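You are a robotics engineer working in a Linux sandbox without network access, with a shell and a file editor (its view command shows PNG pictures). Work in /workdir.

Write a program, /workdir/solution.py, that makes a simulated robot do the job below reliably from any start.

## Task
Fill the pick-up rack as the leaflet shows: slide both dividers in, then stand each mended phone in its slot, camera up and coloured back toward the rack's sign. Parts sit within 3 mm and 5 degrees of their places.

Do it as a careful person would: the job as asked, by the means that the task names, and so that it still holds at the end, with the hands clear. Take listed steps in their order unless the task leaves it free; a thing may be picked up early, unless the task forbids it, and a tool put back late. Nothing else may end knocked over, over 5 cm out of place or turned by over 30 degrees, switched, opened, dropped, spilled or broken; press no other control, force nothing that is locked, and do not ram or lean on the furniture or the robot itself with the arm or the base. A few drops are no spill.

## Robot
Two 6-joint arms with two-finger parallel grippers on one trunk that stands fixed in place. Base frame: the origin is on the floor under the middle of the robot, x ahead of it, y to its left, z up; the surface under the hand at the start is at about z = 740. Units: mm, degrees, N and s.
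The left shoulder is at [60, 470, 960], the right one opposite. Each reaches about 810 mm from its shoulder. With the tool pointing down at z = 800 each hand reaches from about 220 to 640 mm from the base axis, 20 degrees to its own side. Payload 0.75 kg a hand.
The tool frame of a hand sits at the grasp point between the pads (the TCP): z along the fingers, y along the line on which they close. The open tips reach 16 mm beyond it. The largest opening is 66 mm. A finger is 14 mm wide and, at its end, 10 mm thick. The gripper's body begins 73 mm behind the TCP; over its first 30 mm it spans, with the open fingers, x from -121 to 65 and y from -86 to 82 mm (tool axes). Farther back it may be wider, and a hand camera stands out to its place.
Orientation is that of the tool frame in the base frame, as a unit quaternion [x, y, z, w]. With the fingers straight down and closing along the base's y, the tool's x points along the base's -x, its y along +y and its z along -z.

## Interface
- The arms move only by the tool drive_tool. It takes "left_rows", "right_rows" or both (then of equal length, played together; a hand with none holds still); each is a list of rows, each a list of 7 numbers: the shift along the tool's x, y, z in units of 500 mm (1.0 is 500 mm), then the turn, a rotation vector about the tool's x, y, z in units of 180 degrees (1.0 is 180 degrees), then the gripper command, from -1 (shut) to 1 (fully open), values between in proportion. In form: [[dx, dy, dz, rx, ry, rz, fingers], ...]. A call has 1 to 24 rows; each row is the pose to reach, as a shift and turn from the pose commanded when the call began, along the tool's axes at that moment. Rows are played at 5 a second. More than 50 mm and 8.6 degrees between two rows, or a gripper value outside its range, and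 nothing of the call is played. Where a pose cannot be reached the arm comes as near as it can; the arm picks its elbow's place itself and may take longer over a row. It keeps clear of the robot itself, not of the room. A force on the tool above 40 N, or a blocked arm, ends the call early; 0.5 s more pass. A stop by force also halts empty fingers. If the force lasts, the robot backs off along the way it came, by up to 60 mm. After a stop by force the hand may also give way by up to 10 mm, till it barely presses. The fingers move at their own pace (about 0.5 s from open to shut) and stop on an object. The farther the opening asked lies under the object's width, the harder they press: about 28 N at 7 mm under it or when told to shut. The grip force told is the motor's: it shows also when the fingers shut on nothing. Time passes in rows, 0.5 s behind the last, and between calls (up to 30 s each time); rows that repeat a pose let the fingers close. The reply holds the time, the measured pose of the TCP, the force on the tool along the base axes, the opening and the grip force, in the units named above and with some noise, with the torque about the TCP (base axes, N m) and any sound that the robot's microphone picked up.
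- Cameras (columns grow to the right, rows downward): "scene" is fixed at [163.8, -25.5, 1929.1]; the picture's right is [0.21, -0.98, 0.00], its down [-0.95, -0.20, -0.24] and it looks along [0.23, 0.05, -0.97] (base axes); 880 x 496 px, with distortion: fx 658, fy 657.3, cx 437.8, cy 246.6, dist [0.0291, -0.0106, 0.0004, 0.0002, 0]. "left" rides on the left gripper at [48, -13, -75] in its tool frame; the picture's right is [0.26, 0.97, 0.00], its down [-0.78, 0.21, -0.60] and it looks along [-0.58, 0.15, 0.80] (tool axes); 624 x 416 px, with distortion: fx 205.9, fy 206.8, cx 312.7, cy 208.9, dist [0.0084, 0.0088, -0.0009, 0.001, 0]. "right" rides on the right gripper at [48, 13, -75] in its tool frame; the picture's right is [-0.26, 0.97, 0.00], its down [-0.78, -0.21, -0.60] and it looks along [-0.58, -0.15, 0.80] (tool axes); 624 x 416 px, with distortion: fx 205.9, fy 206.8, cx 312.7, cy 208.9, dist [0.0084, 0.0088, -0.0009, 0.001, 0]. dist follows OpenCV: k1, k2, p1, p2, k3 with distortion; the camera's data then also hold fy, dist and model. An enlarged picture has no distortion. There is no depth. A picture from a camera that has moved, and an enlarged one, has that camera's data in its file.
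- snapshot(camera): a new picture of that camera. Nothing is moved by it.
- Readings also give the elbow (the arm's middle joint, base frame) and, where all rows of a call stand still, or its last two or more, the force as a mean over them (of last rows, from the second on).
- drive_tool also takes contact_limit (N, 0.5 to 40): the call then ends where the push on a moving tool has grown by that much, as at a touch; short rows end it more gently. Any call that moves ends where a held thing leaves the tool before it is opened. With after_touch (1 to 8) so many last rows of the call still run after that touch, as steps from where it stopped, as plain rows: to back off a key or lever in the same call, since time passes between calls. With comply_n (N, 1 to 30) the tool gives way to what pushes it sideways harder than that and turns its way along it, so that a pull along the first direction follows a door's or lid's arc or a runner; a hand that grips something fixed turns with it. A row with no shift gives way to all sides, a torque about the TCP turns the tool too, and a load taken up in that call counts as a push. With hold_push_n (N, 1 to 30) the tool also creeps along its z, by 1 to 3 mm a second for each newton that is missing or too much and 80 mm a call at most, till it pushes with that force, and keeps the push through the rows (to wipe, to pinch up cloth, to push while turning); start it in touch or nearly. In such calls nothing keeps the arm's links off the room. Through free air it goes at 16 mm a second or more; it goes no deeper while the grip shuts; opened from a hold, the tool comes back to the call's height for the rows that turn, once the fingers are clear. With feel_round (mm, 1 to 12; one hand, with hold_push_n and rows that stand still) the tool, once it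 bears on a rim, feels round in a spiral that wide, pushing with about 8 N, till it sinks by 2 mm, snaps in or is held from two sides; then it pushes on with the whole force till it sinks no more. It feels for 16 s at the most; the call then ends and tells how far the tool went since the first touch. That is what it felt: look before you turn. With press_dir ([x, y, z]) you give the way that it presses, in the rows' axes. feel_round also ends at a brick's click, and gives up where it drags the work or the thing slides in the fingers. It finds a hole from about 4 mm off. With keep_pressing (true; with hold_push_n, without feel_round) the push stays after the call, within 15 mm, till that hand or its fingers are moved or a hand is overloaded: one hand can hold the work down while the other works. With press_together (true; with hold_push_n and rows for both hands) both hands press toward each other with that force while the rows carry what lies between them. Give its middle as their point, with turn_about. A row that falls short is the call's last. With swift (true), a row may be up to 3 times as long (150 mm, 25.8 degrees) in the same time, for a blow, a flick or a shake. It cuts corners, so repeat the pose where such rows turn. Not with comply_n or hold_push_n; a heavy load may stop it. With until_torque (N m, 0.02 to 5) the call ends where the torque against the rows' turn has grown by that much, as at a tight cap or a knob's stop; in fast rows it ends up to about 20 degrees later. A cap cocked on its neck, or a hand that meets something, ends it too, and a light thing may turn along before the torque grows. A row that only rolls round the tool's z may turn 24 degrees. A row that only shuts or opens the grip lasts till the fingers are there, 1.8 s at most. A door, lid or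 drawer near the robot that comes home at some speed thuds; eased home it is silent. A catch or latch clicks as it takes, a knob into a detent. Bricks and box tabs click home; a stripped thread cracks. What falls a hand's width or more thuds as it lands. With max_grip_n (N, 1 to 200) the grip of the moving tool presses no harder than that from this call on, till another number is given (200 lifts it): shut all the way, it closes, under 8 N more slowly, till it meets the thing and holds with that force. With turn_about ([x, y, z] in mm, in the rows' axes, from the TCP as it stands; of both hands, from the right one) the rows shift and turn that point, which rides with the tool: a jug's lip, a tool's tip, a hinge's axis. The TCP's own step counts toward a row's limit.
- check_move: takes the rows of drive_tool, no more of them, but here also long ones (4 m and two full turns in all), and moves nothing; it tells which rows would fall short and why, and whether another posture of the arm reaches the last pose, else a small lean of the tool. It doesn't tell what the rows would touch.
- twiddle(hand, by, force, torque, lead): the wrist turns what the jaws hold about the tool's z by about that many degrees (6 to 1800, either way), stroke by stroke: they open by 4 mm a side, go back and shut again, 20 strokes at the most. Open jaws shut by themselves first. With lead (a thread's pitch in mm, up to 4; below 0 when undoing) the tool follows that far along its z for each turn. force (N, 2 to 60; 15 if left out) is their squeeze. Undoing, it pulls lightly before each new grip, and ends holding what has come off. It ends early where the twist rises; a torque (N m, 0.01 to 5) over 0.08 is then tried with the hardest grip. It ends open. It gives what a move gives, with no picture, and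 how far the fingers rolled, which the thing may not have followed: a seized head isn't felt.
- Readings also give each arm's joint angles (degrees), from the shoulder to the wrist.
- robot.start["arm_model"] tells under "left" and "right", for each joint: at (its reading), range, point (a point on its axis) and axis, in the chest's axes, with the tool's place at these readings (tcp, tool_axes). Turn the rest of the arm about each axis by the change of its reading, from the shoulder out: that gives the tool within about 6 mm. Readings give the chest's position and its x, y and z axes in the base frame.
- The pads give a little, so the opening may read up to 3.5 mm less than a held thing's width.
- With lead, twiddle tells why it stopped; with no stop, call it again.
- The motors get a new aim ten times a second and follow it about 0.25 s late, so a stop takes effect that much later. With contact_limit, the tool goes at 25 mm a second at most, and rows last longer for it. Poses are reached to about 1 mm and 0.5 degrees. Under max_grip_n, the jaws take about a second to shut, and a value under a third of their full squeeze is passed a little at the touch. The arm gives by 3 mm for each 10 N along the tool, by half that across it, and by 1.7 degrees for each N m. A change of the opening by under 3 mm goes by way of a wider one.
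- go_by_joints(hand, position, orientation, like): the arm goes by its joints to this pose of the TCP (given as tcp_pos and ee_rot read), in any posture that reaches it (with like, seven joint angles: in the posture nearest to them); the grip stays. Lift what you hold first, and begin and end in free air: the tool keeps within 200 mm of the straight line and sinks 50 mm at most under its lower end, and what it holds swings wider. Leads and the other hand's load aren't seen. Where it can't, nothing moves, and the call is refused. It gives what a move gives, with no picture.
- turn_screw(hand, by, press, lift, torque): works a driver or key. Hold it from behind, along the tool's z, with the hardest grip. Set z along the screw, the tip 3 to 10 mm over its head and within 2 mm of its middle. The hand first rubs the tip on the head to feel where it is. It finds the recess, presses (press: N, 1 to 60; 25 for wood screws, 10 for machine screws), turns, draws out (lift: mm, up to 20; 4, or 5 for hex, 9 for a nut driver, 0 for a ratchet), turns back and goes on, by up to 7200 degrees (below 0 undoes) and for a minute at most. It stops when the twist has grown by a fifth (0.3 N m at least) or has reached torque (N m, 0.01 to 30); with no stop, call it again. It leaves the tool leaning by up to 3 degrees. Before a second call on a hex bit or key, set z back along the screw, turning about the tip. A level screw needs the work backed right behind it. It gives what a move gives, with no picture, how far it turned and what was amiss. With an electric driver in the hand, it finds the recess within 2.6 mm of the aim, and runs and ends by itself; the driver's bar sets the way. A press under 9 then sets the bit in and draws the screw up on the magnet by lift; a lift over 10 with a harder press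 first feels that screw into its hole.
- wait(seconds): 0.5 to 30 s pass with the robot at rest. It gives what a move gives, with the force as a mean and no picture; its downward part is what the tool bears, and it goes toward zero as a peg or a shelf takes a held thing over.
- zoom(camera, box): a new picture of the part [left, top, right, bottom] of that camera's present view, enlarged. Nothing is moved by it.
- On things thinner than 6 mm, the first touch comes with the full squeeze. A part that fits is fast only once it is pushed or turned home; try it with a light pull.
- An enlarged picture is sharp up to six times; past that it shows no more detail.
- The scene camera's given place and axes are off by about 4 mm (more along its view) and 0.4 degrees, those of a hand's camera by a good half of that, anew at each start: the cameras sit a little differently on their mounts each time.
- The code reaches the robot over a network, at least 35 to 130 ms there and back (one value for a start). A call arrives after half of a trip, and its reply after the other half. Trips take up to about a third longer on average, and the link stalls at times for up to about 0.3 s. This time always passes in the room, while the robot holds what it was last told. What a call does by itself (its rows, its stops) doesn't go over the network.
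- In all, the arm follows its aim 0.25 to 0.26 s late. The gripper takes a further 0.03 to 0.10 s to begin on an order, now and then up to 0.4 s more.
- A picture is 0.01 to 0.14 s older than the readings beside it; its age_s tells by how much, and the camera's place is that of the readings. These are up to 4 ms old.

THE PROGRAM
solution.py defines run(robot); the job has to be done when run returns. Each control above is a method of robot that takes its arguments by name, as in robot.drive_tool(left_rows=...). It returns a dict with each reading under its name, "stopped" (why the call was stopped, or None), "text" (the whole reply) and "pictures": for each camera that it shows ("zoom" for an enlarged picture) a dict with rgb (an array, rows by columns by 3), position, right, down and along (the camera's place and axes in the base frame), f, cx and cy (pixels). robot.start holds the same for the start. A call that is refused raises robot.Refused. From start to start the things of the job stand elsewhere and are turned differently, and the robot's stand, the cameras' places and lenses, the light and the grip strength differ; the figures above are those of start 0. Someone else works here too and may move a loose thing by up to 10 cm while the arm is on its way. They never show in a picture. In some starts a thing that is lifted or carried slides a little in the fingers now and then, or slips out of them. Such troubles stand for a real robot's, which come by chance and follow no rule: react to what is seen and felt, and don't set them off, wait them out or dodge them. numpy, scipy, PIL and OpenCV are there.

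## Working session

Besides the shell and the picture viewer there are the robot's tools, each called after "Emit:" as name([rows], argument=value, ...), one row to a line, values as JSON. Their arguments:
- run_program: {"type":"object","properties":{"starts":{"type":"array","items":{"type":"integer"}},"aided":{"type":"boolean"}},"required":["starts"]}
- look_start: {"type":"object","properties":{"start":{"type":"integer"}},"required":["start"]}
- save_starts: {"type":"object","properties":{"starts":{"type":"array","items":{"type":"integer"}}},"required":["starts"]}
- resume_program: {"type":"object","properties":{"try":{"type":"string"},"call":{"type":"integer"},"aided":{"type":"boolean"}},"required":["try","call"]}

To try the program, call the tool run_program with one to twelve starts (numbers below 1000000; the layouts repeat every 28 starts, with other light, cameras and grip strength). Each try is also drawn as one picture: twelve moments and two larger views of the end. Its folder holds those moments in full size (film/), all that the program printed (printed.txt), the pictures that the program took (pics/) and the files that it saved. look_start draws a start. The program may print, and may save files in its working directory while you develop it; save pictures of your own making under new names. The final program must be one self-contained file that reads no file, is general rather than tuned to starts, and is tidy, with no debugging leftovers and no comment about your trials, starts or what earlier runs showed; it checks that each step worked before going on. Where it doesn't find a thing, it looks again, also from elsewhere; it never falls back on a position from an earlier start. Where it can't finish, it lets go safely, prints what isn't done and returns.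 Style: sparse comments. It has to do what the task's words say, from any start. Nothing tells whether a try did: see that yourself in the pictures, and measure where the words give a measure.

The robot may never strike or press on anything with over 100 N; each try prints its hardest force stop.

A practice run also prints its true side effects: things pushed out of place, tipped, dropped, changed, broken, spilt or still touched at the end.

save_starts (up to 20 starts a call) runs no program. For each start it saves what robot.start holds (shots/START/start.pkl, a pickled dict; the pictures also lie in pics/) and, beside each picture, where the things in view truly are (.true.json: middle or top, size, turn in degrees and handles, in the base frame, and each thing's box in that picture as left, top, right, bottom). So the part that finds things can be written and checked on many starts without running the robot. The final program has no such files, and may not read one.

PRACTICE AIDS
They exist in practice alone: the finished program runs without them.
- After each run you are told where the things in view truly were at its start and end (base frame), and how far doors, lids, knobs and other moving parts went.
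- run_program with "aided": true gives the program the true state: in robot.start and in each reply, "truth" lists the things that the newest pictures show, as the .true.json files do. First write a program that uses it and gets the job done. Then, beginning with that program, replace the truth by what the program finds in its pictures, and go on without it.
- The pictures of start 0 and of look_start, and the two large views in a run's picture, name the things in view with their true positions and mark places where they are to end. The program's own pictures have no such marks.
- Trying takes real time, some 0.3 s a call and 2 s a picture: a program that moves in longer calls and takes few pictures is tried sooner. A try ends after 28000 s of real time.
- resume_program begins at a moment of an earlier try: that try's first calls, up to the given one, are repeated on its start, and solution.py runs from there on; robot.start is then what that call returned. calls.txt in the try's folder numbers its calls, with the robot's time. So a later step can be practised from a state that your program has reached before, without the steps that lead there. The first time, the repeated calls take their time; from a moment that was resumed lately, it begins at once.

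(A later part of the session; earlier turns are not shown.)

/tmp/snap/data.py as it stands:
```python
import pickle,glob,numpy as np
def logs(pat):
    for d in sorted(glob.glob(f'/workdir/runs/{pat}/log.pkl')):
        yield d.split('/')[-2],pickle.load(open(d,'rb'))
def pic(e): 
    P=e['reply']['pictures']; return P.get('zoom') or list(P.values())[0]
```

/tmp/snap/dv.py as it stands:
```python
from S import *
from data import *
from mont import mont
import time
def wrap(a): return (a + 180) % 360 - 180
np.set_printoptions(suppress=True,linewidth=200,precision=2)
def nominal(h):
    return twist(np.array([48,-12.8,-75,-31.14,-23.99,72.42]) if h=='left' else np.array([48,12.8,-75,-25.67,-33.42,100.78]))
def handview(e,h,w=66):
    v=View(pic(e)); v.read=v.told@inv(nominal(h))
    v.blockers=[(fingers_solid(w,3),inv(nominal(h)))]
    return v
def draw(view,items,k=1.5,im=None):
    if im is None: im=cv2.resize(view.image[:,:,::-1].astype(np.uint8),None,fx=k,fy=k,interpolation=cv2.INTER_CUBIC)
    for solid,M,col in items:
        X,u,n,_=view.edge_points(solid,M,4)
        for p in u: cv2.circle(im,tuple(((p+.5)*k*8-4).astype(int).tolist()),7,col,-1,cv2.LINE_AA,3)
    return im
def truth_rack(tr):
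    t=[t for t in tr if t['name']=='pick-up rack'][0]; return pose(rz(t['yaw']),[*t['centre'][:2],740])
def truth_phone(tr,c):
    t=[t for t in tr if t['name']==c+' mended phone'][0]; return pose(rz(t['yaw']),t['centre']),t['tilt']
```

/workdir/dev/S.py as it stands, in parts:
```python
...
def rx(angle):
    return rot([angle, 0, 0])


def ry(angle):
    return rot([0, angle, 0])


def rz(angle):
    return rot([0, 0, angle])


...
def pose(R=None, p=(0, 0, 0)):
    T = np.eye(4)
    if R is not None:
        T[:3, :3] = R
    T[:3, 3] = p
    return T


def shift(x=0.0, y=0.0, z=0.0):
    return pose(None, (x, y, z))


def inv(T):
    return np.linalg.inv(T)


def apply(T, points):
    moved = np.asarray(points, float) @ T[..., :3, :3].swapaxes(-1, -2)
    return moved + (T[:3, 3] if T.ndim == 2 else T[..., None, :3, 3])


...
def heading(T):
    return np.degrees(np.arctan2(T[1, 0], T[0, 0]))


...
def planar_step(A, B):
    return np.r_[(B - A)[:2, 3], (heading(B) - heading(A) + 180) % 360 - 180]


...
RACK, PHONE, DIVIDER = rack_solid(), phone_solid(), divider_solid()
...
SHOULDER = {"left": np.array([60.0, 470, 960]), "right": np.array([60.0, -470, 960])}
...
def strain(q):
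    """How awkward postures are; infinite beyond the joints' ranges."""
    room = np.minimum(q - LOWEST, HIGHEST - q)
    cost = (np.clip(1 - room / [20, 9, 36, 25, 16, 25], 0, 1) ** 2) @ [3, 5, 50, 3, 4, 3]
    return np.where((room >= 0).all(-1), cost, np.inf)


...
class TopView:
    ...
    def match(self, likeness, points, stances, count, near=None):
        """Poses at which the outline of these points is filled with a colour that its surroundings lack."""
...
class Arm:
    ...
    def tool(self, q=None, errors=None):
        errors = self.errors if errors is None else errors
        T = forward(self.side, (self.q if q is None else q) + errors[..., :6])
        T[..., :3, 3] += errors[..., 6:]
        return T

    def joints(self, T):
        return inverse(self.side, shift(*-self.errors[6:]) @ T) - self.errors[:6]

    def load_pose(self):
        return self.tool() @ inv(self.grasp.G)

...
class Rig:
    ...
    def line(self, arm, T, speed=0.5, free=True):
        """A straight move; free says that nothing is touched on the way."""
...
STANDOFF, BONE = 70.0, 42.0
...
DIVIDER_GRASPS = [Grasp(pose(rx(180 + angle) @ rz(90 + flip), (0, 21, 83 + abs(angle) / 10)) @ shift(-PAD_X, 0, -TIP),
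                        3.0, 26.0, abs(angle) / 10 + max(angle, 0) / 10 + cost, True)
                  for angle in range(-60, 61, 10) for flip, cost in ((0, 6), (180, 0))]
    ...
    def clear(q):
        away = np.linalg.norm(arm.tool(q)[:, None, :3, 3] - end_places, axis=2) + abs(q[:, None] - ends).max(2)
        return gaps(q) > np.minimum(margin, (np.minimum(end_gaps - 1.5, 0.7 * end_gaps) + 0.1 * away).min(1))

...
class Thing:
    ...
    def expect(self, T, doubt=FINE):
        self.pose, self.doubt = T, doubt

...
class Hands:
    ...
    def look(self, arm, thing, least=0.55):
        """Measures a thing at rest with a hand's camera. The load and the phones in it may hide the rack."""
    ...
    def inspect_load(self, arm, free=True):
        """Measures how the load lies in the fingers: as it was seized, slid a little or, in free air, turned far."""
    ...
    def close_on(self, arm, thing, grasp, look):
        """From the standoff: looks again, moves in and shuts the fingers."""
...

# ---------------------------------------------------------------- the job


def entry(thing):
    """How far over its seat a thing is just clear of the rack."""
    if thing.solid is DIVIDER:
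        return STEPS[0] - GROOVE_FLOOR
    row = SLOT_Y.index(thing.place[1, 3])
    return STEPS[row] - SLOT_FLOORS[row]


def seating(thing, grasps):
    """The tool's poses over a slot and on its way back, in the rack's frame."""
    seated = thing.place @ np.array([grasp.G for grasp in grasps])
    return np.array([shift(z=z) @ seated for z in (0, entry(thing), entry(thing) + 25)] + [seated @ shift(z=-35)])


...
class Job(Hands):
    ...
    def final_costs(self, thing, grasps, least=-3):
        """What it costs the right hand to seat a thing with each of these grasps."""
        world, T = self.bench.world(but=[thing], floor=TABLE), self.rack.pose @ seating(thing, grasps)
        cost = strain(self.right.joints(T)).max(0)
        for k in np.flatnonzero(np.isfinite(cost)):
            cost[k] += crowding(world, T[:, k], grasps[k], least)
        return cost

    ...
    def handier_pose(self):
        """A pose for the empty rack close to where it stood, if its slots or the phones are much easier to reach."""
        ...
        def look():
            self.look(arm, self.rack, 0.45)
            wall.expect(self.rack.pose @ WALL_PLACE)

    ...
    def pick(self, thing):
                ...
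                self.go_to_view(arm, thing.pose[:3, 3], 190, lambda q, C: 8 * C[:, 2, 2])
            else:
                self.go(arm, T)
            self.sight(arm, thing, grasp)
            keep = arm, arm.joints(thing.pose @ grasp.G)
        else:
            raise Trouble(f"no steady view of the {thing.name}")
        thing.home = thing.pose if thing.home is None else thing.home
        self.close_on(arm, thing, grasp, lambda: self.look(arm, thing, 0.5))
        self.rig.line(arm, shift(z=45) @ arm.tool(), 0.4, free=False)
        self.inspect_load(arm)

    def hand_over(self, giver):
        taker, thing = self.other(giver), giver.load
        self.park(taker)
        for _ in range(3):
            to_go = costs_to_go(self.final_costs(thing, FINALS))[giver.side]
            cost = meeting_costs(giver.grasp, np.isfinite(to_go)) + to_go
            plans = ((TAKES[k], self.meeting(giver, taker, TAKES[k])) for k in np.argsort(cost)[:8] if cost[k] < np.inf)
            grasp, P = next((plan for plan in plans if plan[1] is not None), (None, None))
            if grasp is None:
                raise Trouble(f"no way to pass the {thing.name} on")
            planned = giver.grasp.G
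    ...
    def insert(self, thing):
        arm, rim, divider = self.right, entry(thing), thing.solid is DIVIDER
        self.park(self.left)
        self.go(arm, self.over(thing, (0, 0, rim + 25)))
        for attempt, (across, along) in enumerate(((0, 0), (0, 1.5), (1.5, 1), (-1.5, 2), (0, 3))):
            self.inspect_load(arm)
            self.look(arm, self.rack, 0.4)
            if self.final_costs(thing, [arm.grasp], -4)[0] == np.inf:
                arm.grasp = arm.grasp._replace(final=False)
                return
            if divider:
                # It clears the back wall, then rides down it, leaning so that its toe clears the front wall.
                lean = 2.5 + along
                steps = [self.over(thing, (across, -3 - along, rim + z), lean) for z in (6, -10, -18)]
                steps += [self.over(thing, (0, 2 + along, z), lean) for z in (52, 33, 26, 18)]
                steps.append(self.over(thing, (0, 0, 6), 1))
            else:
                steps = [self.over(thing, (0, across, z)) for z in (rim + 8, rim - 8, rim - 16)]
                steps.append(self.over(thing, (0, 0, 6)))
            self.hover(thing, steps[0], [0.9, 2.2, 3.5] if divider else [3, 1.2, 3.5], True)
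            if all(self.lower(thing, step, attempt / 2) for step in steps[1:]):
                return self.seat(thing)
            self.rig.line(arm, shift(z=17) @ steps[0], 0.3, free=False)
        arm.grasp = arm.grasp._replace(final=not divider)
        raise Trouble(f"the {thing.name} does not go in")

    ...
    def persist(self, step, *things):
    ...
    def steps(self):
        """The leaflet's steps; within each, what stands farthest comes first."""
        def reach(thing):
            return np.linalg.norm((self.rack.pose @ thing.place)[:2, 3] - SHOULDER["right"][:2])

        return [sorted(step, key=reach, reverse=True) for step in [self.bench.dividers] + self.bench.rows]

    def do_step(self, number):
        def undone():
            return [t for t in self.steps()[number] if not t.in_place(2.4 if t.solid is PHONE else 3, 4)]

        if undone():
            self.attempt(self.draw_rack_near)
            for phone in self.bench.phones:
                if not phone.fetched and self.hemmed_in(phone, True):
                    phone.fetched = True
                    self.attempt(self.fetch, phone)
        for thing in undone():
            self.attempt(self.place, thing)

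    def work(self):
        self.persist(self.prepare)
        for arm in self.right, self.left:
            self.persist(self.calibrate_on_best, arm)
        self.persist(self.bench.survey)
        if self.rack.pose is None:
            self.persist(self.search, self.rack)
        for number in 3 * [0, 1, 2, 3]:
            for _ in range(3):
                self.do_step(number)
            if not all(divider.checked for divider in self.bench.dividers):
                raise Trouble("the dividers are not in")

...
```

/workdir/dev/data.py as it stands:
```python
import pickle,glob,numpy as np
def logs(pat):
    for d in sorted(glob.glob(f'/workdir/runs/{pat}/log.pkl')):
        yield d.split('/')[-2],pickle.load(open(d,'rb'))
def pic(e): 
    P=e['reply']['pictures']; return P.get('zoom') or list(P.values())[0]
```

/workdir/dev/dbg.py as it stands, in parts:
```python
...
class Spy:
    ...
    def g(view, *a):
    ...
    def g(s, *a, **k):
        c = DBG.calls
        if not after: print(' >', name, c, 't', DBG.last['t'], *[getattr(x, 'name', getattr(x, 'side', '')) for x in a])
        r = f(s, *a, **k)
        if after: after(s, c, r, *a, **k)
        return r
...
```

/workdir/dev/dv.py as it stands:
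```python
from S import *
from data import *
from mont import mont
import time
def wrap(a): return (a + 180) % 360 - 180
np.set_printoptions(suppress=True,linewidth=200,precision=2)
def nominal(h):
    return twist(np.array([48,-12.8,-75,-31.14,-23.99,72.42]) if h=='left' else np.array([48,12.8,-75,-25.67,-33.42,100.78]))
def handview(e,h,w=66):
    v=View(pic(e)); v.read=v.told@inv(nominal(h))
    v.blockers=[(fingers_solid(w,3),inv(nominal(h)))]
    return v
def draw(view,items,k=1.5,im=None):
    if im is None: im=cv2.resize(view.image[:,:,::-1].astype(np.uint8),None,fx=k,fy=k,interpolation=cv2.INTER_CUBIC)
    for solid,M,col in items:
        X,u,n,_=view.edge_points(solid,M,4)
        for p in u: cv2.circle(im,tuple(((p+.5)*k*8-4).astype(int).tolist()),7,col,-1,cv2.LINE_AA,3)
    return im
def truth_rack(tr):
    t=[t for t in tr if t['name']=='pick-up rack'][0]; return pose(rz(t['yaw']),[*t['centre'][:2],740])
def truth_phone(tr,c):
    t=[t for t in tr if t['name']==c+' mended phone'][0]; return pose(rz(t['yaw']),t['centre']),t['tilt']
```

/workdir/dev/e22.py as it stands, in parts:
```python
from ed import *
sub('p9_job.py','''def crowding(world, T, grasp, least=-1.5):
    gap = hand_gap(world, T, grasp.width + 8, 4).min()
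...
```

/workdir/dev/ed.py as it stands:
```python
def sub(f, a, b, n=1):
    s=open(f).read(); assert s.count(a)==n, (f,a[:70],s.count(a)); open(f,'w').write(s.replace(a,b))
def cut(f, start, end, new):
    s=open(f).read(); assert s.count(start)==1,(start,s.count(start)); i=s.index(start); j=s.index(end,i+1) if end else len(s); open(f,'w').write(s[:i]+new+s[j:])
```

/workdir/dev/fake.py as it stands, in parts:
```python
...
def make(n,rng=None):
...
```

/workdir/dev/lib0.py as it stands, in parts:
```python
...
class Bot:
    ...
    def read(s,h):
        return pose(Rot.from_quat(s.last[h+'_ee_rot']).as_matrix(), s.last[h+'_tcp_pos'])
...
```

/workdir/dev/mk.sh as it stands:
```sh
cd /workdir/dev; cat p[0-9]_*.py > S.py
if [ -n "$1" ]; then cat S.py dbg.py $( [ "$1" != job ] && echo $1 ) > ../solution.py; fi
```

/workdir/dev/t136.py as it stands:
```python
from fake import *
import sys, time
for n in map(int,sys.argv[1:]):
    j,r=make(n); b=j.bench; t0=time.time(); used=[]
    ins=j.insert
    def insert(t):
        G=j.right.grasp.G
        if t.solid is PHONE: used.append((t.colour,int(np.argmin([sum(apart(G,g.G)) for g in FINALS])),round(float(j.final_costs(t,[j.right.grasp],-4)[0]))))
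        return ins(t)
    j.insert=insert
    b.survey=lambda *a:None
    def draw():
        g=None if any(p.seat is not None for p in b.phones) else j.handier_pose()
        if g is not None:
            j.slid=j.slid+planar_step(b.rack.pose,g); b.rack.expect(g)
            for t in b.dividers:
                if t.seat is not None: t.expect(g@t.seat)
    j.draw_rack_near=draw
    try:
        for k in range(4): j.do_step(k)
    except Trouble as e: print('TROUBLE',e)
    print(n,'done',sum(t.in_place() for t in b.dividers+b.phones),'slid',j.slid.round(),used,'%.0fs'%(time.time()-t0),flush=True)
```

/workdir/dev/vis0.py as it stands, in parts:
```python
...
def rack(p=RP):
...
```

View /workdir/pics/m.png

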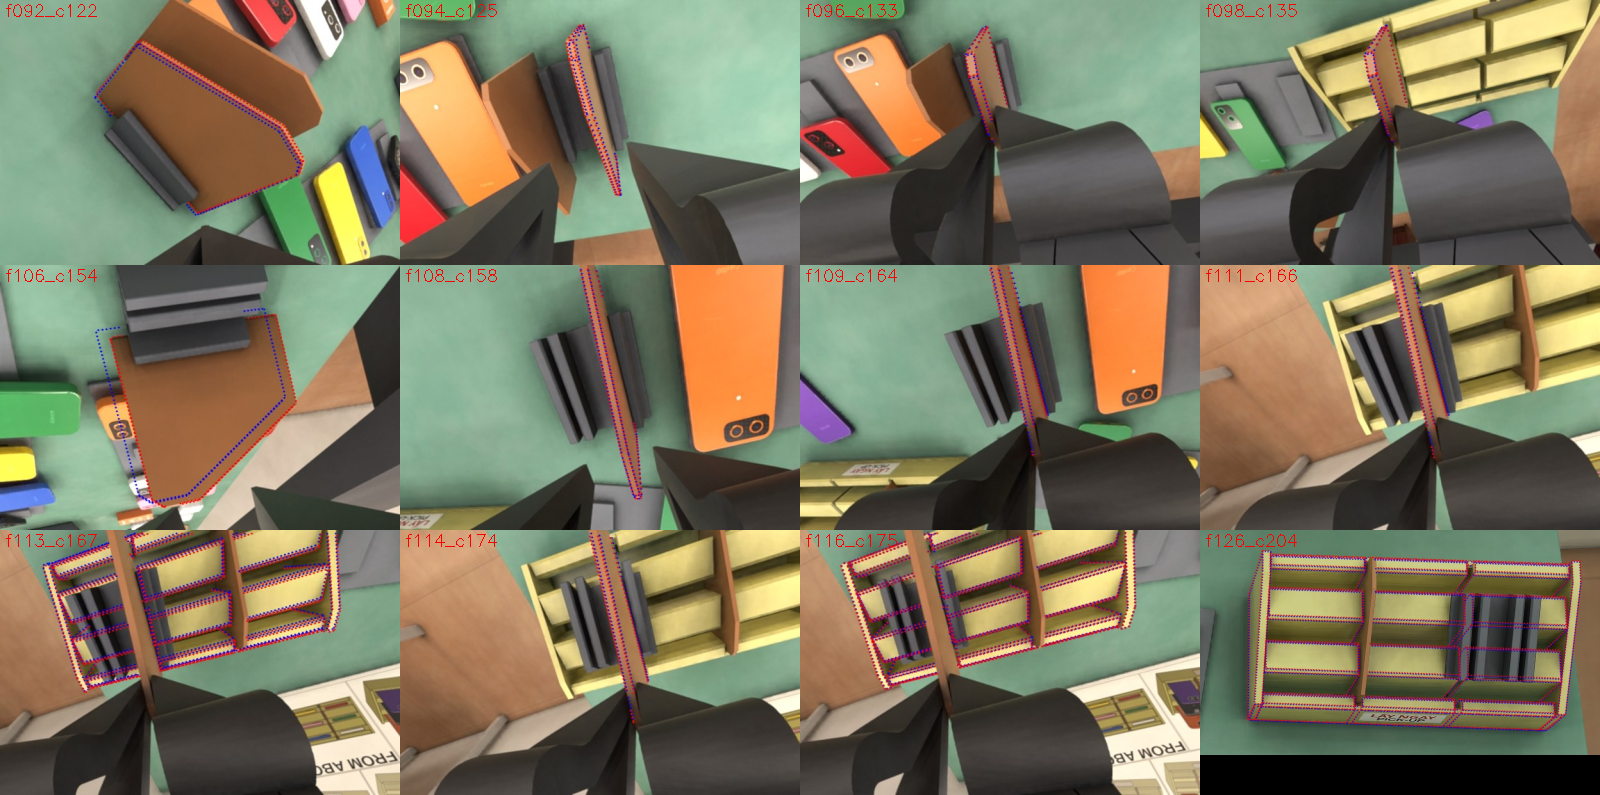

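```bash
cd /workdir/dev; ls ../runs/037_start2834 | grep -v '^f[0-9]' ; python3 - <<'E'
import json,glob
for f in glob.glob('/workdir/shots/*/pics/*.true.json'):
    t=[t for t in json.load(open(f))['things'] if t['name']=='divider stand']
    if t: print(t[0]); break
E
cat > t137.py <<'E'
from dv import *
import S, pickle, glob, re
rows=[]
for d in sorted(glob.glob('/workdir/runs/03[3467]_start*')):
    try: log=pickle.load(open(glob.glob(d+'/log*.pkl')[0],'rb'))
    except Exception as e: print(d,e); continue
    txt=open(d+'/dbg.txt').read().split('\n'); fits={e['n']:e for e in log if 'n' in e}
    holds=[]
    for i,l in enumerate(txt):
        if 'HOLD right flat final tip' in l:
            prev=[m for m in (re.match(r'\s+f(\d+) c\d+ right (\w+) (\w+)',x) for x in txt[max(i-12,0):i]) if m]
            if prev and prev[-1][3]=='divider':
                e=fits[int(prev[-1][1])]; holds.append(e['T']@e['fit'][0])
    if len(holds)>=2 and np.linalg.norm(holds[0][:3,3]-holds[1][:3,3])<60:
        out=[]
        for k in 0,1:
            P,O=holds[k],holds[1-k]; inward=np.sign((O-P)[:3,3]@P[:3,0])
            out.append(round(float(np.degrees(-P[2,0])*inward),1))
        rows.append(out); print(d[-13:],out,end=' | ')
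R=np.array(rows); print(); print(R.mean(0),R.std(0),np.sort(R[:,1]))
E
python3 t137.py; grep -n -E '^ > |^[A-Z]|STOPPED' ../runs/037_start2879/dbg.txt | cut -c1-110 | sed -n 1,14p
```

```text
calls.txt
dbg.txt
film
film.png
log.pkl
pics
printed.txt
solution.py
{'name': 'divider stand', 'centre': [324.0, -105.0, 752.0], 'size': [72.0, 70.0, 24.0], 'yaw': -113.0, 'tilt': 0, 'foot_top_z': [740.0, 764.0], 'box': [513, 240, 546, 276]}
s/033_start26 [-1.3, -0.5] | s/033_start27 [1.7, -1.5] | 033_start2800 [-1.7, 1.5] | 033_start2801 [-2.0, 2.5] | 033_start2802 [1.8, 0.0] | 033_start2803 [1.6, -1.6] | 033_start2804 [2.0, 1.8] | 033_start2805 [1.6, 0.0] | 033_start2806 [-1.7, 1.7] | 033_start2807 [1.3, -1.4] | 033_start2808 [1.5, 0.4] | 033_start2809 [1.7, 0.2] | 034_start2810 [1.4, 0.5] | 034_start2811 [2.0, -1.9] | 034_start2812 [-1.9, 1.9] | 034_start2813 [-1.6, 2.0] | 034_start2814 [1.6, -1.6] | 034_start2815 [1.2, 0.7] | 034_start2816 [-1.8, 2.9] | 034_start2817 [1.9, 2.3] | 034_start2818 [-1.6, 1.7] | 034_start2820 [-1.6, -1.5] | 034_start2821 [1.2, -1.2] | 036_start2822 [1.7, -1.9] | 036_start2823 [1.7, 1.9] | 036_start2824 [-2.1, 3.0] | 036_start2825 [-1.7, 2.4] | 036_start2826 [-2.1, 2.4] | 036_start2827 [1.6, -1.7] | 036_start2828 [-1.9, 2.2] | 036_start2829 [-2.0, 0.2] | 036_start2830 [1.6, -1.6] | 036_start2837 [1.8, 0.2] | 036_start2844 [-1.8, 2.4] | 036_start2848 [-1.4, -0.5] | 037_start2831 [1.5, -1.7] | 037_start2832 [1.9, 1.8] | 037_start2833 [1.9, -0.2] | 037_start2834 [1.9, -4.0] | 037_start2835 [1.8, 1.7] | 037_start2836 [1.6, 1.8] | 037_start2838 [1.8, 1.8] | 037_start2839 [1.8, 2.0] | 037_start2840 [-1.9, 2.4] | 037_start2841 [1.8, 2.0] | 037_start2851 [1.8, -1.9] | 037_start2879 [-2.1, 2.3] | 
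[0.35 0.55] [1.7  1.73] [-4.  -1.9 -1.9 -1.9 -1.7 -1.7 -1.6 -1.6 -1.6 -1.5 -1.5 -1.4 -1.2 -0.5 -0.5 -0.2  0.   0.   0.2  0.2  0.2  0.4  0.5  0.7  1.5  1.7  1.7  1.7  1.8  1.8  1.8  1.8  1.9  1.9  2.   2.   2.   2.2  2.3
  2.3  2.4  2.4  2.4  2.4  2.5  2.9  3. ]
19: > calibrate 20 t 10.4 right rack 
33: > calibrate 37 t 46.9 left white phone 
61: > draw_rack_near 68 t 77.8
73: > recover 78 t 101.2
89: > pick 92 t 104.8 right divider
105: > insert 104 t 124.1 right divider
110:Trying again: the right arm cannot get there in a straight line.
111: > recover 108 t 132.7
122: > insert 119 t 137.2 right divider
127:Trying again: the right arm cannot get there in a straight line.
128: > recover 122 t 144.6
139: > insert 133 t 148.8 right divider
144:Trying again: the right arm cannot get there in a straight line.
145: > recover 136 t 156.4
```

```bash
cd /workdir/dev; sed -n '61,75p;89,110p' ../runs/037_start2879/dbg.txt | cut -c1-150; grep -n -E '^ > |^[A-Z]|STOPPED' ../runs/037_start2879/dbg.txt | cut -c1-90 | sed -n 24,62p | grep -v recover; grep -n -E '^ > |^[A-Z]|STOPPED' ../runs/037_start2851/dbg.txt | cut -c1-90 | sed -n 3,12p
```

```text
 > draw_rack_near 68 t 77.8
    go c68-69 right at [ 586.6 -274.6  910.8] q [20. 48. 44.  2. 90. 90.] off [ 1.  -0.1 -1.4  0.2  0.3  0.2] w 30.1
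  f053 c70 right rack q 0.77 n 873 d [-0.3  0.2  0.  -0.   0.2  0. ] 
    line c71 right off [-0.1 -0.5 -0.6  0.  -0.3  0. ] F [6.4 1.8 5. ] w 30.1
  f054 c72 right rack q 0.76 n 744 d [ 0.2 -0.2 -0.7  0.   0.2 -0.1] 
    line c73 right off [ 0.6 -0.4 -0.2 -0.2 -0.  -0. ] F [6.4 1.7 6.1] w 30.1
    line c74 right off [ 0.7 -0.4 -0.7 -0.2 -0.  -0.1] F [6.2 1.4 5.9] w 30.1
    grip c75 right 0 w 12.0 30.1
  HOLD right flat  tip [ 0.7 -0.  -9.3] dir [ -0.  -0. -10.] q [20. 50. 53.  1. 78. 90.]
    line c76 right off [ 0.2  1.8  1.8  0.1 -0.  -0.7] F [27.6  9.3 -2.1] w 12.0
    grip c77 right 30.0 w 29.9 0.2
    line c78 right off [-0.1  0.8  0.1 -0.1 -0.1  0.2] F [ -1.9  -1.6 -10.1] w 29.9
 > recover 78 t 101.2
    go c78-79 right at [ 289.8 -699.8 1030. ] q [-46.  -6. 102.   1.  84.  -2.] off [-1.2 -0.1 -0.5 -0.  -0.2  0.1] w 29.9
  f055 c81 scene rack q 0.87 n 1301 d [-0.5  0.4  1.1  0.1  0.1  0.3] 
 > pick 92 t 104.8 right divider
    go c92-93 right at [301.2  21.1 928.5] q [ 76.  45.  54. -36.  90. 113.] off [0.  0.  2.2 0.2 0.1 0.1] w 29.9
  f070 c94 right right divider q 0.86 n 148 col 0.7 d [ 1.4  2.6 -1.6  0.2 -0.5 -0. ] 
  f071 c94 right right divider q 0.41 n 139 col 0.3 d [-0.2 -1.4  1.3 -0.1 -0.1 -0.2] 
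    go c94-95 right at [409.2 -13.3 911.4] q [52. 56. 28. -0. 99. 46.] off [-0.7 -0.4  1.4  0.2  0.  -0. ] w 25.9
  f072 c96 right right divider q 0.90 n 120 col 0.5 d [-1.5 -1.5  0.2 -0.   0.3 -0.1] 
    line c97 right off [-0.9 -1.4 -1.8 -0.  -0.   0.4] F [24.4 32.7  1.7] w 25.9
  f073 c98 right right divider q 0.91 n 115 col 0.5 d [-0.2 -0.2  0.2  0.   0.  -0. ] 
    line c99 right off [ 0.9  0.6 -0.7 -0.2  0.1 -0.2] F [1.8 0.8 4.6] w 25.9
    line c100 right off [-0.   0.  -1.6 -0.1 -0.4 -0.3] F [5.2 6.2 5.9] w 25.9
    line c101 right off [-0.3 -0.7 -0.3 -0.1  0.1  0. ] F [1.6 4.6 4.9] w 25.9
    grip c102 right 0 w 2.4 30.1
  HOLD right flat final tip [ 0.  21.3 83.4] dir [ -0.  -0. -10.] q [52. 55. 44.  0. 84. 46.]
    line c103 right off [ 0.4  0.6  1.7 -0.1  0.1  0.1] F [-2.  -1.6 -9.6] w 2.4 foot [207.6 211.6  35.5]
  f074 c104 right right divider q 0.92 n 93 col 0.6 d [ 0.9 -0.6  0.3 -0.3 -0.2  0.2] 
  f075 c104 right right divider q 0.91 n 99 col 0.6 d [ 0.7 -2.6  2.4 -1.1 -0.3  0.1] 
 > insert 104 t 124.1 right divider
    go c104-106 right at [ 570.  -228.2  958.5] q [  25.   50.   29.    1.  101. -157.] off [ 0.1 -0.5 -0.1  0.1  0.2  0. ] w 2.4
  f076 c107 right right divider q 0.84 n 95 col 1.0 d [ 1.1 -0.6  0.3 -0.3 -0.4  0.2] 
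  f077 c107 right right divider q 0.85 n 99 col 1.0 d [ 0.8 -3.3  3.1 -1.5 -0.5  0. ] 
  f078 c108 right rack q 0.76 n 866 d [ 1.1  0.9 -0.   0.1  0.1 -0. ] 
Trying again: the right arm cannot get there in a straight line.
198: > put_back 181 t 197.8 right
219: > pick 200 t 216.2 left divider
235: > insert 212 t 236.9 left divider
251: > seat 227 t 254.9 left divider
255: > review 230 t 258.2 left divider
265: > draw_rack_near 234 t 263.6
291: > pick 257 t 284.4 right divider
295:Trying again: no way to take the right divider to its place.
310: > pick 272 t 297.3 right divider
314:Trying again: no way to take the right divider to its place.
329: > pick 287 t 309.7 right divider
333:Trying again: no way to take the right divider to its place.
348: > pick 302 t 322.4 right divider
352:Trying again: no way to take the right divider to its place.
367: > pick 317 t 334.9 right divider
371:Trying again: no way to take the right divider to its place.
386: > pick 332 t 348.1 right divider
390:Leaving it for now: no way to take the right divider to its place.
392: > draw_rack_near 335 t 360.9
418: > pick 360 t 392.1 right divider
434: > insert 373 t 415.0 right divider
435:  STOPPED 374 stopped in row 4 (right hand): the force on the tool passed its limit at
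448: > seat 387 t 434.3 right divider
452: > review 390 t 437.6 right divider
462: > draw_rack_near 394 t 442.8
486: > pick 417 t 473.5 orange phone
498: > hand_over 427 t 489.6 right
515: > hand_over 441 t 507.2 left
533: > insert 455 t 529.8 orange phone
543: > seat 464 t 546.1 orange phone
63: > draw_rack_near 68 t 80.0
75: > recover 79 t 106.2
91: > pick 93 t 110.0 right divider
107: > insert 106 t 132.5 right divider
120: > seat 118 t 149.8 right divider
124: > review 121 t 153.3 right divider
134: > pick 125 t 159.2 left divider
150: > insert 137 t 174.7 left divider
163: > seat 149 t 191.8 left divider
167: > review 152 t 195.2 left divider
```

```bash
cd /workdir/dev; cp S.py S_old.py; cat > e23.py <<'E'
from ed import *
sub('p9_job.py','''    seated = thing.place @ np.array([grasp.G for grasp in grasps])
    return np.array([shift(z=z) @ seated for z in (0, entry(thing), entry(thing) + 25)] + [seated @ shift(z=-35)])
''','''    G, rim = np.array([grasp.G for grasp in grasps]), entry(thing)
    seated, leaning = thing.place @ G, shift(y=-3) @ thing.place @ pose(rx(ENTRY_LEAN)) @ G
    entering = shift(z=rim) @ (leaning if thing.solid is DIVIDER else seated)
    return np.array([seated, entering, shift(z=rim + 25) @ seated, seated @ shift(z=-35)])
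''')
sub('p9_job.py','''# ---------------------------------------------------------------- the job


''','''# ---------------------------------------------------------------- the job

ENTRY_LEAN = 2.5


''')
sub('p9_job.py','lean = 2.5 + along','lean = ENTRY_LEAN + along')
sub('p9_job.py','''        self.close_on(arm, thing, grasp, lambda: self.look(arm, thing, 0.5))
        self.rig.line(arm, shift(z=45) @ arm.tool(), 0.4, free=False)
        self.inspect_load(arm)
''','''        self.close_on(arm, thing, grasp, lambda: self.look(arm, thing, 0.5))
        if thing.solid is DIVIDER:
            self.lean_inward(arm, thing)
        self.rig.line(arm, shift(z=45) @ arm.tool(), 0.4, free=False)
        self.inspect_load(arm)

    def lean_inward(self, arm, thing):
        """Tips a divider toward the middle of its stand: leaning outward, it would jam and lift the stand."""
        P = arm.load_pose()
        places = [t.pose if t.home is None else t.home for t in self.bench.dividers if t is not thing]
        offsets = [apply(inv(P), T[:3, 3]) for T in places if T is not None]
        lean = sum(1.2 * np.sign(p[0]) for p in offsets if np.linalg.norm(p) < 55)
        self.rig.line(arm, shift(z=2) @ P @ pose(ry(lean + np.degrees(P[2, 0]))) @ arm.grasp.G, 0.25, free=False)
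''')
E
python3 e23.py; sh mk.sh; awk 'length>120' S.py; cat > t138.py <<'E'
from fake import *
import sys
new=S.seating
def old(thing,grasps):
    seated = thing.place @ np.array([grasp.G for grasp in grasps])
    return np.array([shift(z=z) @ seated for z in (0, entry(thing), entry(thing) + 25)] + [seated @ shift(z=-35)])
for n in map(int,sys.argv[1:]):
    j,r=make(n); b=j.bench; R0=b.rack.pose; out=[]
    for f in old,new:
        S.seating=f; b.rack.pose=R0
        h=j.handier_pose(); st=np.zeros(3) if h is None else planar_step(R0,h); b.rack.pose=R0 if h is None else h
        S.seating=new; cs=[]
        for t in b.dividers:
            G=np.array([g.G for g in DIVIDER_GRASPS]); T=t.pose@G
            c=j.final_costs(t,DIVIDER_GRASPS)+[g.cost for g in DIVIDER_GRASPS]+strain(j.right.joints(np.array([T,T@shift(z=-STANDOFF)]))).max(0)
            cs.append((int(c.argmin()),round(float(c.min()),0)))
        out.append((st.round().tolist(),cs))
    print(n,*out,flush=True)
E
(timeout 150 python3 t138.py 23 0 2 4 6 8 10 12 14 16 18 20 22 > /tmp/a.txt 2>&1 &  timeout 150 python3 t138.py 1 3 5 7 9 11 13 15 17 19 21 24 25 > /tmp/b.txt 2>&1; wait); cat /tmp/a.txt /tmp/b.txt | cut -c1-200
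```

```text
23 ([-41.0, -15.0, -25.0], [(13, 17.0), (11, 28.0)]) ([-41.0, -15.0, -25.0], [(13, 17.0), (11, 28.0)])
0 ([-44.0, 3.0, -12.0], [(13, 0.0), (11, 6.0)]) ([-44.0, 3.0, -12.0], [(13, 0.0), (11, 6.0)])
2 ([0.0, 0.0, 0.0], [(13, 0.0), (13, 0.0)]) ([0.0, 0.0, 0.0], [(13, 0.0), (13, 0.0)])
4 ([0.0, 0.0, 0.0], [(13, 0.0), (13, 0.0)]) ([0.0, 0.0, 0.0], [(13, 0.0), (13, 0.0)])
6 ([-9.0, 12.0, -12.0], [(15, 3.0), (15, 3.0)]) ([-9.0, 12.0, -12.0], [(15, 3.0), (15, 3.0)])
8 ([-41.0, -16.0, -6.0], [(13, 0.0), (11, 6.0)]) ([-41.0, -16.0, -6.0], [(13, 0.0), (11, 6.0)])
10 ([0.0, 0.0, 0.0], [(13, 0.0), (13, 0.0)]) ([0.0, 0.0, 0.0], [(13, 0.0), (13, 0.0)])
12 ([0.0, 0.0, 0.0], [(13, 0.0), (13, 0.0)]) ([0.0, 0.0, 0.0], [(13, 0.0), (13, 0.0)])
14 ([0.0, 0.0, 0.0], [(17, 5.0), (13, 2.0)]) ([0.0, 0.0, 0.0], [(17, 5.0), (13, 2.0)])
16 ([0.0, 0.0, 0.0], [(12, 6.0), (13, 2.0)]) ([0.0, 0.0, 0.0], [(12, 6.0), (13, 2.0)])
18 ([-39.0, -20.0, -12.0], [(15, 14.0), (15, 2.0)]) ([-39.0, -20.0, -12.0], [(15, 14.0), (15, 2.0)])
20 ([-15.0, -26.0, 0.0], [(13, 0.0), (13, 0.0)]) ([-15.0, -26.0, 0.0], [(13, 0.0), (13, 0.0)])
22 ([0.0, 0.0, 0.0], [(15, 2.0), (13, 0.0)]) ([0.0, 0.0, 0.0], [(15, 2.0), (13, 0.0)])
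1 ([0.0, 0.0, 0.0], [(12, 8.0), (14, 8.0)]) ([0.0, 0.0, 0.0], [(12, 8.0), (14, 8.0)])
3 ([0.0, 0.0, 0.0], [(13, 0.0), (13, 0.0)]) ([0.0, 0.0, 0.0], [(13, 0.0), (13, 0.0)])
5 ([0.0, 0.0, 0.0], [(15, 5.0), (13, 1.0)]) ([0.0, 0.0, 0.0], [(15, 5.0), (13, 1.0)])
7 ([0.0, 0.0, 0.0], [(13, 0.0), (19, 6.0)]) ([0.0, 0.0, 0.0], [(13, 0.0), (19, 6.0)])
9 ([0.0, 0.0, 0.0], [(13, 0.0), (13, 0.0)]) ([0.0, 0.0, 0.0], [(13, 0.0), (13, 0.0)])
11 ([0.0, 0.0, 0.0], [(13, 0.0), (17, 4.0)]) ([0.0, 0.0, 0.0], [(13, 0.0), (17, 4.0)])
13 ([0.0, 0.0, 0.0], [(13, 0.0), (13, 0.0)]) ([0.0, 0.0, 0.0], [(13, 0.0), (13, 0.0)])
15 ([-11.0, 11.0, -12.0], [(15, 4.0), (15, 4.0)]) ([-11.0, 11.0, -12.0], [(15, 4.0), (15, 4.0)])
17 ([-39.0, -21.0, 25.0], [(11, 3.0), (13, 0.0)]) ([-39.0, -21.0, 25.0], [(11, 3.0), (13, 0.0)])
19 ([0.0, 0.0, 0.0], [(13, 0.0), (13, 0.0)]) ([0.0, 0.0, 0.0], [(13, 0.0), (13, 0.0)])
21 ([0.0, 0.0, 0.0], [(13, 0.0), (13, 1.0)]) ([0.0, 0.0, 0.0], [(13, 0.0), (13, 1.0)])
24 ([15.0, -2.0, 25.0], [(12, 6.0), (12, 6.0)]) ([15.0, -2.0, 25.0], [(12, 6.0), (12, 6.0)])
25 ([0.0, 0.0, 0.0], [(13, 1.0), (15, 2.0)]) ([0.0, 0.0, 0.0], [(13, 1.0), (15, 2.0)])
```

```bash
cd /workdir/dev; grep -n -i 'divider' p8_bench.py p5_scene.py | cut -c1-170; sed -n '/^class Thing/,/^class Bench/p' p8_bench.py; sed -n '/def survey(/,/^$/p' p8_bench.py; grep -A1 -E 'HOLD right flat final tip \[.{0,6}2[01]\.[0-9]? +8' ../runs/037_start2851/dbg.txt ../runs/036_start2823/dbg.txt ../runs/037_start2879/dbg.txt -h | grep HOLD
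```

```text
p8_bench.py:61:        self.dividers = [Thing(f"{which} divider", DIVIDER, "divider", shift(x, 0, GROOVE_FLOOR))
p8_bench.py:67:        self.things = [self.rack] + self.phones + self.dividers
p8_bench.py:92:            pieces += [apply(self.rack.pose @ thing.place, thing.block) for thing in self.phones + self.dividers]
p8_bench.py:124:        if thing.solid is DIVIDER and self.loose(thing):
p8_bench.py:128:        if thing.solid is DIVIDER or thing.solid is PHONE and aspect(fit.M) > -0.6:
p8_bench.py:162:        elif thing.solid is DIVIDER:
p8_bench.py:163:            # In its stand a divider's foot is level.
p8_bench.py:236:        riders, divider = self.riders(thing), thing.solid is DIVIDER
p8_bench.py:237:        twins = [t for t in self.resting(thing) if divider and t.solid is DIVIDER and self.loose(t)]
p8_bench.py:240:        height = {RACK: TABLE, PHONE: LEVEL, DIVIDER: TABLE + 4}[thing.solid]
p8_bench.py:245:        if divider:
p8_bench.py:247:        turns = stances(height, 8, 360 if riders or divider else 180, ry(180 * face_down))
p8_bench.py:248:        for score, T in top.match(likeness, points, turns, 10 if divider else 4):
p8_bench.py:311:        loose = [t for t in self.phones + self.dividers if self.loose(t)]
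class Thing:
    def __init__(self, name, solid, colour, place=None):
        self.name, self.solid, self.colour, self.place = name, solid, colour, place
        self.pose = self.doubt = self.home = self.seat = None
        self.misses, self.blanks, self.end = [], [], 0.0
        self.checked = self.sought = self.fetched = False
        self.block = box(*np.c_[solid.points.min(0), solid.points.max(0)].ravel())
        self.hull_points = lattice(self.block, 20)
        if solid is not PHONE:
            self.block = solid.points[ConvexHull(solid.points).vertices]

    def expect(self, T, doubt=FINE):
        self.pose, self.doubt = T, doubt

    def points(self):
        return apply(self.pose, self.block)

    def weigh_ends(self, evidence):
        """Adds to the evidence that a phone's lenses lie at its +y end, and turns its frame if they do not."""
        turn = pose(rz(180 * (self.end + evidence < 0)))
        self.pose, self.end = self.pose @ turn, abs(self.end + evidence)
        return turn

    def miss_costs(self, T):
        """Counts against tool poses that are like those which failed."""
        distances = [np.linalg.norm((T - miss)[:, :3, 2:] * [30, 1], axis=(1, 2)) for miss in self.misses]
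        return sum(9 * np.exp(-distance / 20) for distance in distances)

    def error(self):
        """How far it stands from its place, in mm and degrees."""
        middle = shift(*self.block.mean(0))
        return apart(self.seat @ middle, self.place @ middle)

    def in_place(self, distance=3.0, angle=5.0):
        return self.checked and self.error()[0] < distance and self.error()[1] < angle


class Bench:
    def survey(self):
        """Finds the rack and all that lies loose, from the scene camera. What an arm hides is taken to stay put."""
        if not self.fixtures:
            self.rig.gain = self.rig.gain * self.overview().white_balance()
        top = self.overview()
        loose = [t for t in self.phones + self.dividers if self.loose(t)]
        loose = [t for t in loose if t.pose is None or not top.view.hidden(apply(inv(top.view.T), t.points())).any()]
        hints = {t: [t.pose] if t.pose is not None and t.pose[2, 3] < CLUTTER + 10 else [] for t in loose}
        for thing in loose:
            thing.expect(None)
        self.fixtures = []
        self.survey_rack()
        self.survey_table(top)
        for least, thing in product((0.7, 0.5), loose):
            if thing.pose is None:
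                self.find(thing, top, least, hints=hints[thing])
        self.survey_printer(top)
  HOLD right flat final tip [ 0.  20.6 83.6] dir [ -0.  -0. -10.] q [  51.   48.   56.    3.   75. -135.]
  HOLD right flat final tip [ 0.  21.3 83.4] dir [ -0.  -0. -10.] q [52. 55. 44.  0. 84. 46.]
  HOLD right flat final tip [ 0.  20.5 84. ] dir [ -0.   0. -10.] q [  50.   45.   62.   -0.   76. -136.]
  HOLD right flat final tip [-0.  21.  82.7] dir [  0.  -0. -10.] q [  53.   56.   42.   -1.   87. -133.]
```

```bash
cd /workdir/dev; cat > e24.py <<'E'
from ed import *
sub('p9_job.py','''    def do_step(self, number):
''','''    def pair_dividers(self):
        """The divider that stands nearer can be held in more ways, so it goes into the farther groove."""
        poses = [divider.pose for divider in self.bench.dividers]
        if all(T is not None for T in poses):
            poses.sort(key=lambda T: np.linalg.norm(T[:3, 3] - SHOULDER["right"]))
            for divider, T in zip(self.steps()[0], poses):
                divider.pose = T

    def do_step(self, number):
''')
sub('p9_job.py','''            self.persist(self.search, self.rack)
''','''            self.persist(self.search, self.rack)
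        self.pair_dividers()
''')
E
python3 e24.py; sh mk.sh; awk 'length>120' S.py; sed -i 's/^    try:$/    j.pair_dividers()\n    try:/' t136.py
cat > endchk2.py <<'E'
import numpy as np, sys
want=np.array([(x,y) for y in (40,0,-40) for x in (-83.4,0,83.4)]); names='white blue orange green pink black red yellow purple div div'.split()
for l in open(sys.argv[1]):
    s,l=l.split(':'); v=np.array(l.split(),float); c,a0,D,P=v[:2],v[2],v[3:7].reshape(2,2),v[7:].reshape(9,2)
    def errs(a):
        a=np.radians(a); R=np.array([[np.cos(a),np.sin(a)],[-np.sin(a),np.cos(a)]]); d=(D-c)@R.T
        return np.vstack([(P-c)@R.T-want, d-np.c_[np.sign(d[:,0])*41.7,[0,0]]])
    e=np.hypot(*errs(a0).T); a=min(a0+np.linspace(-.5,.5,21),key=lambda a:(errs(a)[:,1]**2).sum()); f=np.hypot(*errs(a).T)
    print(s,'as told: worst %.1f (%s); rack turn refined within its rounding: %.1f (%s)'%(e.max(),names[e.argmax()],f.max(),names[f.argmax()]))
E
cat > r037.txt <<'E'
2851: 592 -271 84 588 -312 597 -229 543 -349 550 -267 559 -184 583 -355 592 -273 602 -187 624 -358 631 -273 642 -191
2879: 592 -270 85 595 -229 589 -312 546 -351 552 -269 559 -184 583 -355 590 -270 600 -187 625 -358 632 -274 640 -190
2831: 512 -281 171 472 -274 554 -288 589 -336 506 -319 423 -307 596 -293 511 -281 431 -266 601 -253 517 -242 437 -227
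2832: 542 -399 24 504 -415 580 -381 450 -397 527 -361 600 -327 466 -432 542 -399 620 -364 482 -469 559 -435 636 -403
2833: 473 -332 -57 449 -297 496 -367 460 -239 506 -310 552 -380 427 -262 471 -333 519 -402 393 -283 440 -353 485 -422
2835: 532 -201 -5 490 -197 573 -205 453 -156 536 -161 617 -168 447 -192 530 -201 614 -208 443 -235 529 -240 612 -249
2836: 564 -270 59 542 -305 585 -234 487 -322 529 -248 571 -177 519 -342 563 -268 608 -197 555 -361 598 -290 641 -217
2838: 494 -357 -24 457 -340 533 -375 433 -287 512 -319 588 -354 418 -323 493 -358 571 -391 402 -360 478 -394 555 -428
2839: 561 -438 -16 521 -427 602 -450 492 -378 573 -401 654 -424 482 -416 560 -438 641 -461 470 -454 551 -477 631 -499
2840: 385 -297 177 428 -299 343 -295 467 -341 383 -338 300 -334 468 -302 384 -299 302 -291 470 -261 388 -256 305 -252
2841: 440 -275 0 398 -275 481 -276 356 -234 439 -236 523 -234 356 -275 440 -274 522 -274 356 -315 439 -314 523 -313
E
python3 endchk2.py r037.txt
(timeout 200 python3 t136.py 23 > /tmp/a.txt 2>&1 &  timeout 200 python3 t136.py 7 > /tmp/b.txt 2>&1; wait); cat /tmp/a.txt /tmp/b.txt | cut -c1-300
cat > t139.py <<'E'
from fake import *
for n in 23,7,3:
    j,r=make(n); b=j.bench; j.pair_dividers()
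    for t in j.steps()[0]:
        o=[d for d in b.dividers if d is not t][0]; O=o.pose if o.home is None else o.home
        f=j.lean_inward
        def g(arm,th):
            f(arm,th); P=arm.load_pose(); print(n,t.name,'inward lean %.1f'%(np.degrees(-P[2,0])*np.sign((O-P)[:3,3]@P[:3,0])),(P-th.home)[:3,3].round(1))
        j.lean_inward=g; t.pose=t.pose@pose(ry(-2)); j.pick(t); j.lean_inward=f
        j.right.load=None; t.seat=t.place; t.expect(b.rack.pose@t.place); r.held.clear()
E
python3 t139.py
```

```text
2851 as told: worst 2.3 (yellow); rack turn refined within its rounding: 2.3 (yellow)
2879 as told: worst 2.6 (green); rack turn refined within its rounding: 2.5 (green)
2831 as told: worst 2.6 (white); rack turn refined within its rounding: 2.4 (green)
2832 as told: worst 2.5 (orange); rack turn refined within its rounding: 2.5 (orange)
2833 as told: worst 2.2 (pink); rack turn refined within its rounding: 2.2 (pink)
2835 as told: worst 2.8 (red); rack turn refined within its rounding: 2.8 (red)
2836 as told: worst 2.2 (pink); rack turn refined within its rounding: 2.3 (green)
2838 as told: worst 2.3 (blue); rack turn refined within its rounding: 2.3 (blue)
2839 as told: worst 2.3 (orange); rack turn refined within its rounding: 2.6 (orange)
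2840 as told: worst 2.2 (pink); rack turn refined within its rounding: 2.2 (pink)
2841 as told: worst 2.0 (purple); rack turn refined within its rounding: 1.7 (purple)
23 done 11 slid [-41. -15. -25.] [('orange', 60, 0), ('blue', 48, 0), ('white', 43, 0), ('black', 63, 15), ('pink', 56, 3), ('green', 48, 1), ('purple', 111, 36), ('yellow', 63, 19), ('red', 66, 1)] 35s
7 done 11 slid [0. 0. 0.] [('orange', 67, 0), ('blue', 54, 0), ('white', 43, 0), ('black', 63, 3), ('pink', 48, 0), ('green', 42, 0), ('purple', 56, 0), ('yellow', 43, 0), ('red', 43, 0)] 36s
23 right divider inward lean 1.2 [-0.   0.2  2. ]
Traceback (most recent call last):
  File "/workdir/dev/t139.py", line 9, in <module>
    j.lean_inward=g; t.pose=t.pose@pose(ry(-2)); j.pick(t); j.lean_inward=f
                                                 ~~~~~~^^^
  File "/workdir/dev/S.py", line 2083, in pick
    arm, grasp = self.choose_grasp(thing, keep)
                 ~~~~~~~~~~~~~~~~~^^^^^^^^^^^^^
  File "/workdir/dev/S.py", line 2031, in choose_grasp
    raise Trouble(f"no way to take the {thing.name} to its place")
S.Trouble: no way to take the left divider to its place
```

```bash
cd /workdir/dev; cat > t140.py <<'E'
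from fake import *
j,r=make(23); b=j.bench; j.pair_dividers(); R0=b.rack.pose; h=j.handier_pose(); rng=np.random.default_rng(0)
G=np.array([g.G for g in DIVIDER_GRASPS])
for t in j.steps()[0]:
    P0=t.pose; print(t.name,P0[:3,3],heading(P0))
    for i in range(14):
        st=planar_step(R0,h)*rng.uniform(.9,1)+rng.normal(size=3)*[2,2,.7]; b.rack.pose=shift(*st[:2])@R0@pose(rz(st[2]))
        lean=rng.choice([-2.5,2.5]); T=shift(*rng.normal(size=2)*2)@P0@pose(ry(lean))@G
        pk=strain(j.right.joints(np.array([T,T@shift(z=-STANDOFF)]))).max(0); fc=j.final_costs(t,DIVIDER_GRASPS)
        c=fc+[g.cost for g in DIVIDER_GRASPS]+pk
        print('  ',lean,[(int(k),round(pk[k]),round(fc[k])) for k in np.argsort(c)[:4] if c[k]<np.inf], '' if c.min()<np.inf else (np.flatnonzero(np.isfinite(pk)),np.flatnonzero(np.isfinite(fc))))
E
python3 t140.py
```

```text
right divider [384. -60. 744.] -86.0
   -2.5 [] (array([12, 13, 14, 15, 16, 17, 18, 19, 20, 21, 22, 23, 24, 25]), array([ 0,  1,  2,  3,  4,  5,  6,  7,  8,  9, 10, 11]))
   2.5 [(11, 6, 8), (10, 9, 4)] 
   -2.5 [(11, 49, 8)] 
   2.5 [(11, 9, 11), (10, 13, 7)] 
   2.5 [(11, 8, 7), (10, 11, 4)] 
   2.5 [(11, 9, 10), (10, 13, 6)] 
   2.5 [(11, 8, 8), (10, 12, 5)] 
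   -2.5 [(11, 37, 14)] 
   2.5 [(11, 8, 9), (10, 11, 5)] 
   -2.5 [(11, 40, 8)] 
   2.5 [(11, 9, 12), (10, 13, 7)] 
   -2.5 [(11, 43, 11)] 
   -2.5 [(11, 32, 12), (10, 45, 8)] 
   -2.5 [(11, 48, 11)] 
left divider [381. -20. 744.] -86.0
   2.5 [(13, 4, 5), (12, 6, 3), (14, 0, 40)] 
   2.5 [(13, 3, 5), (12, 6, 4), (14, 0, 46)] 
   -2.5 [(13, 29, 5), (12, 41, 3), (14, 3, 45)] 
   2.5 [(13, 5, 8), (12, 8, 6)] 
   -2.5 [(13, 26, 10), (12, 36, 7)] 
   2.5 [(13, 3, 4), (12, 5, 3), (14, 0, 37)] 
   2.5 [(13, 6, 7), (12, 9, 5)] 
   2.5 [(13, 5, 4), (12, 7, 3), (14, 0, 38)] 
   -2.5 [(13, 32, 8), (12, 46, 5)] 
   -2.5 [(13, 26, 6), (12, 36, 4), (14, 2, 47)] 
   -2.5 [(13, 28, 7), (12, 39, 4)] 
   2.5 [(13, 5, 10), (12, 7, 6)] 
   -2.5 [(13, 31, 9), (12, 45, 6)] 
   2.5 [(13, 3, 6), (12, 6, 4), (14, 0, 50)] 
```

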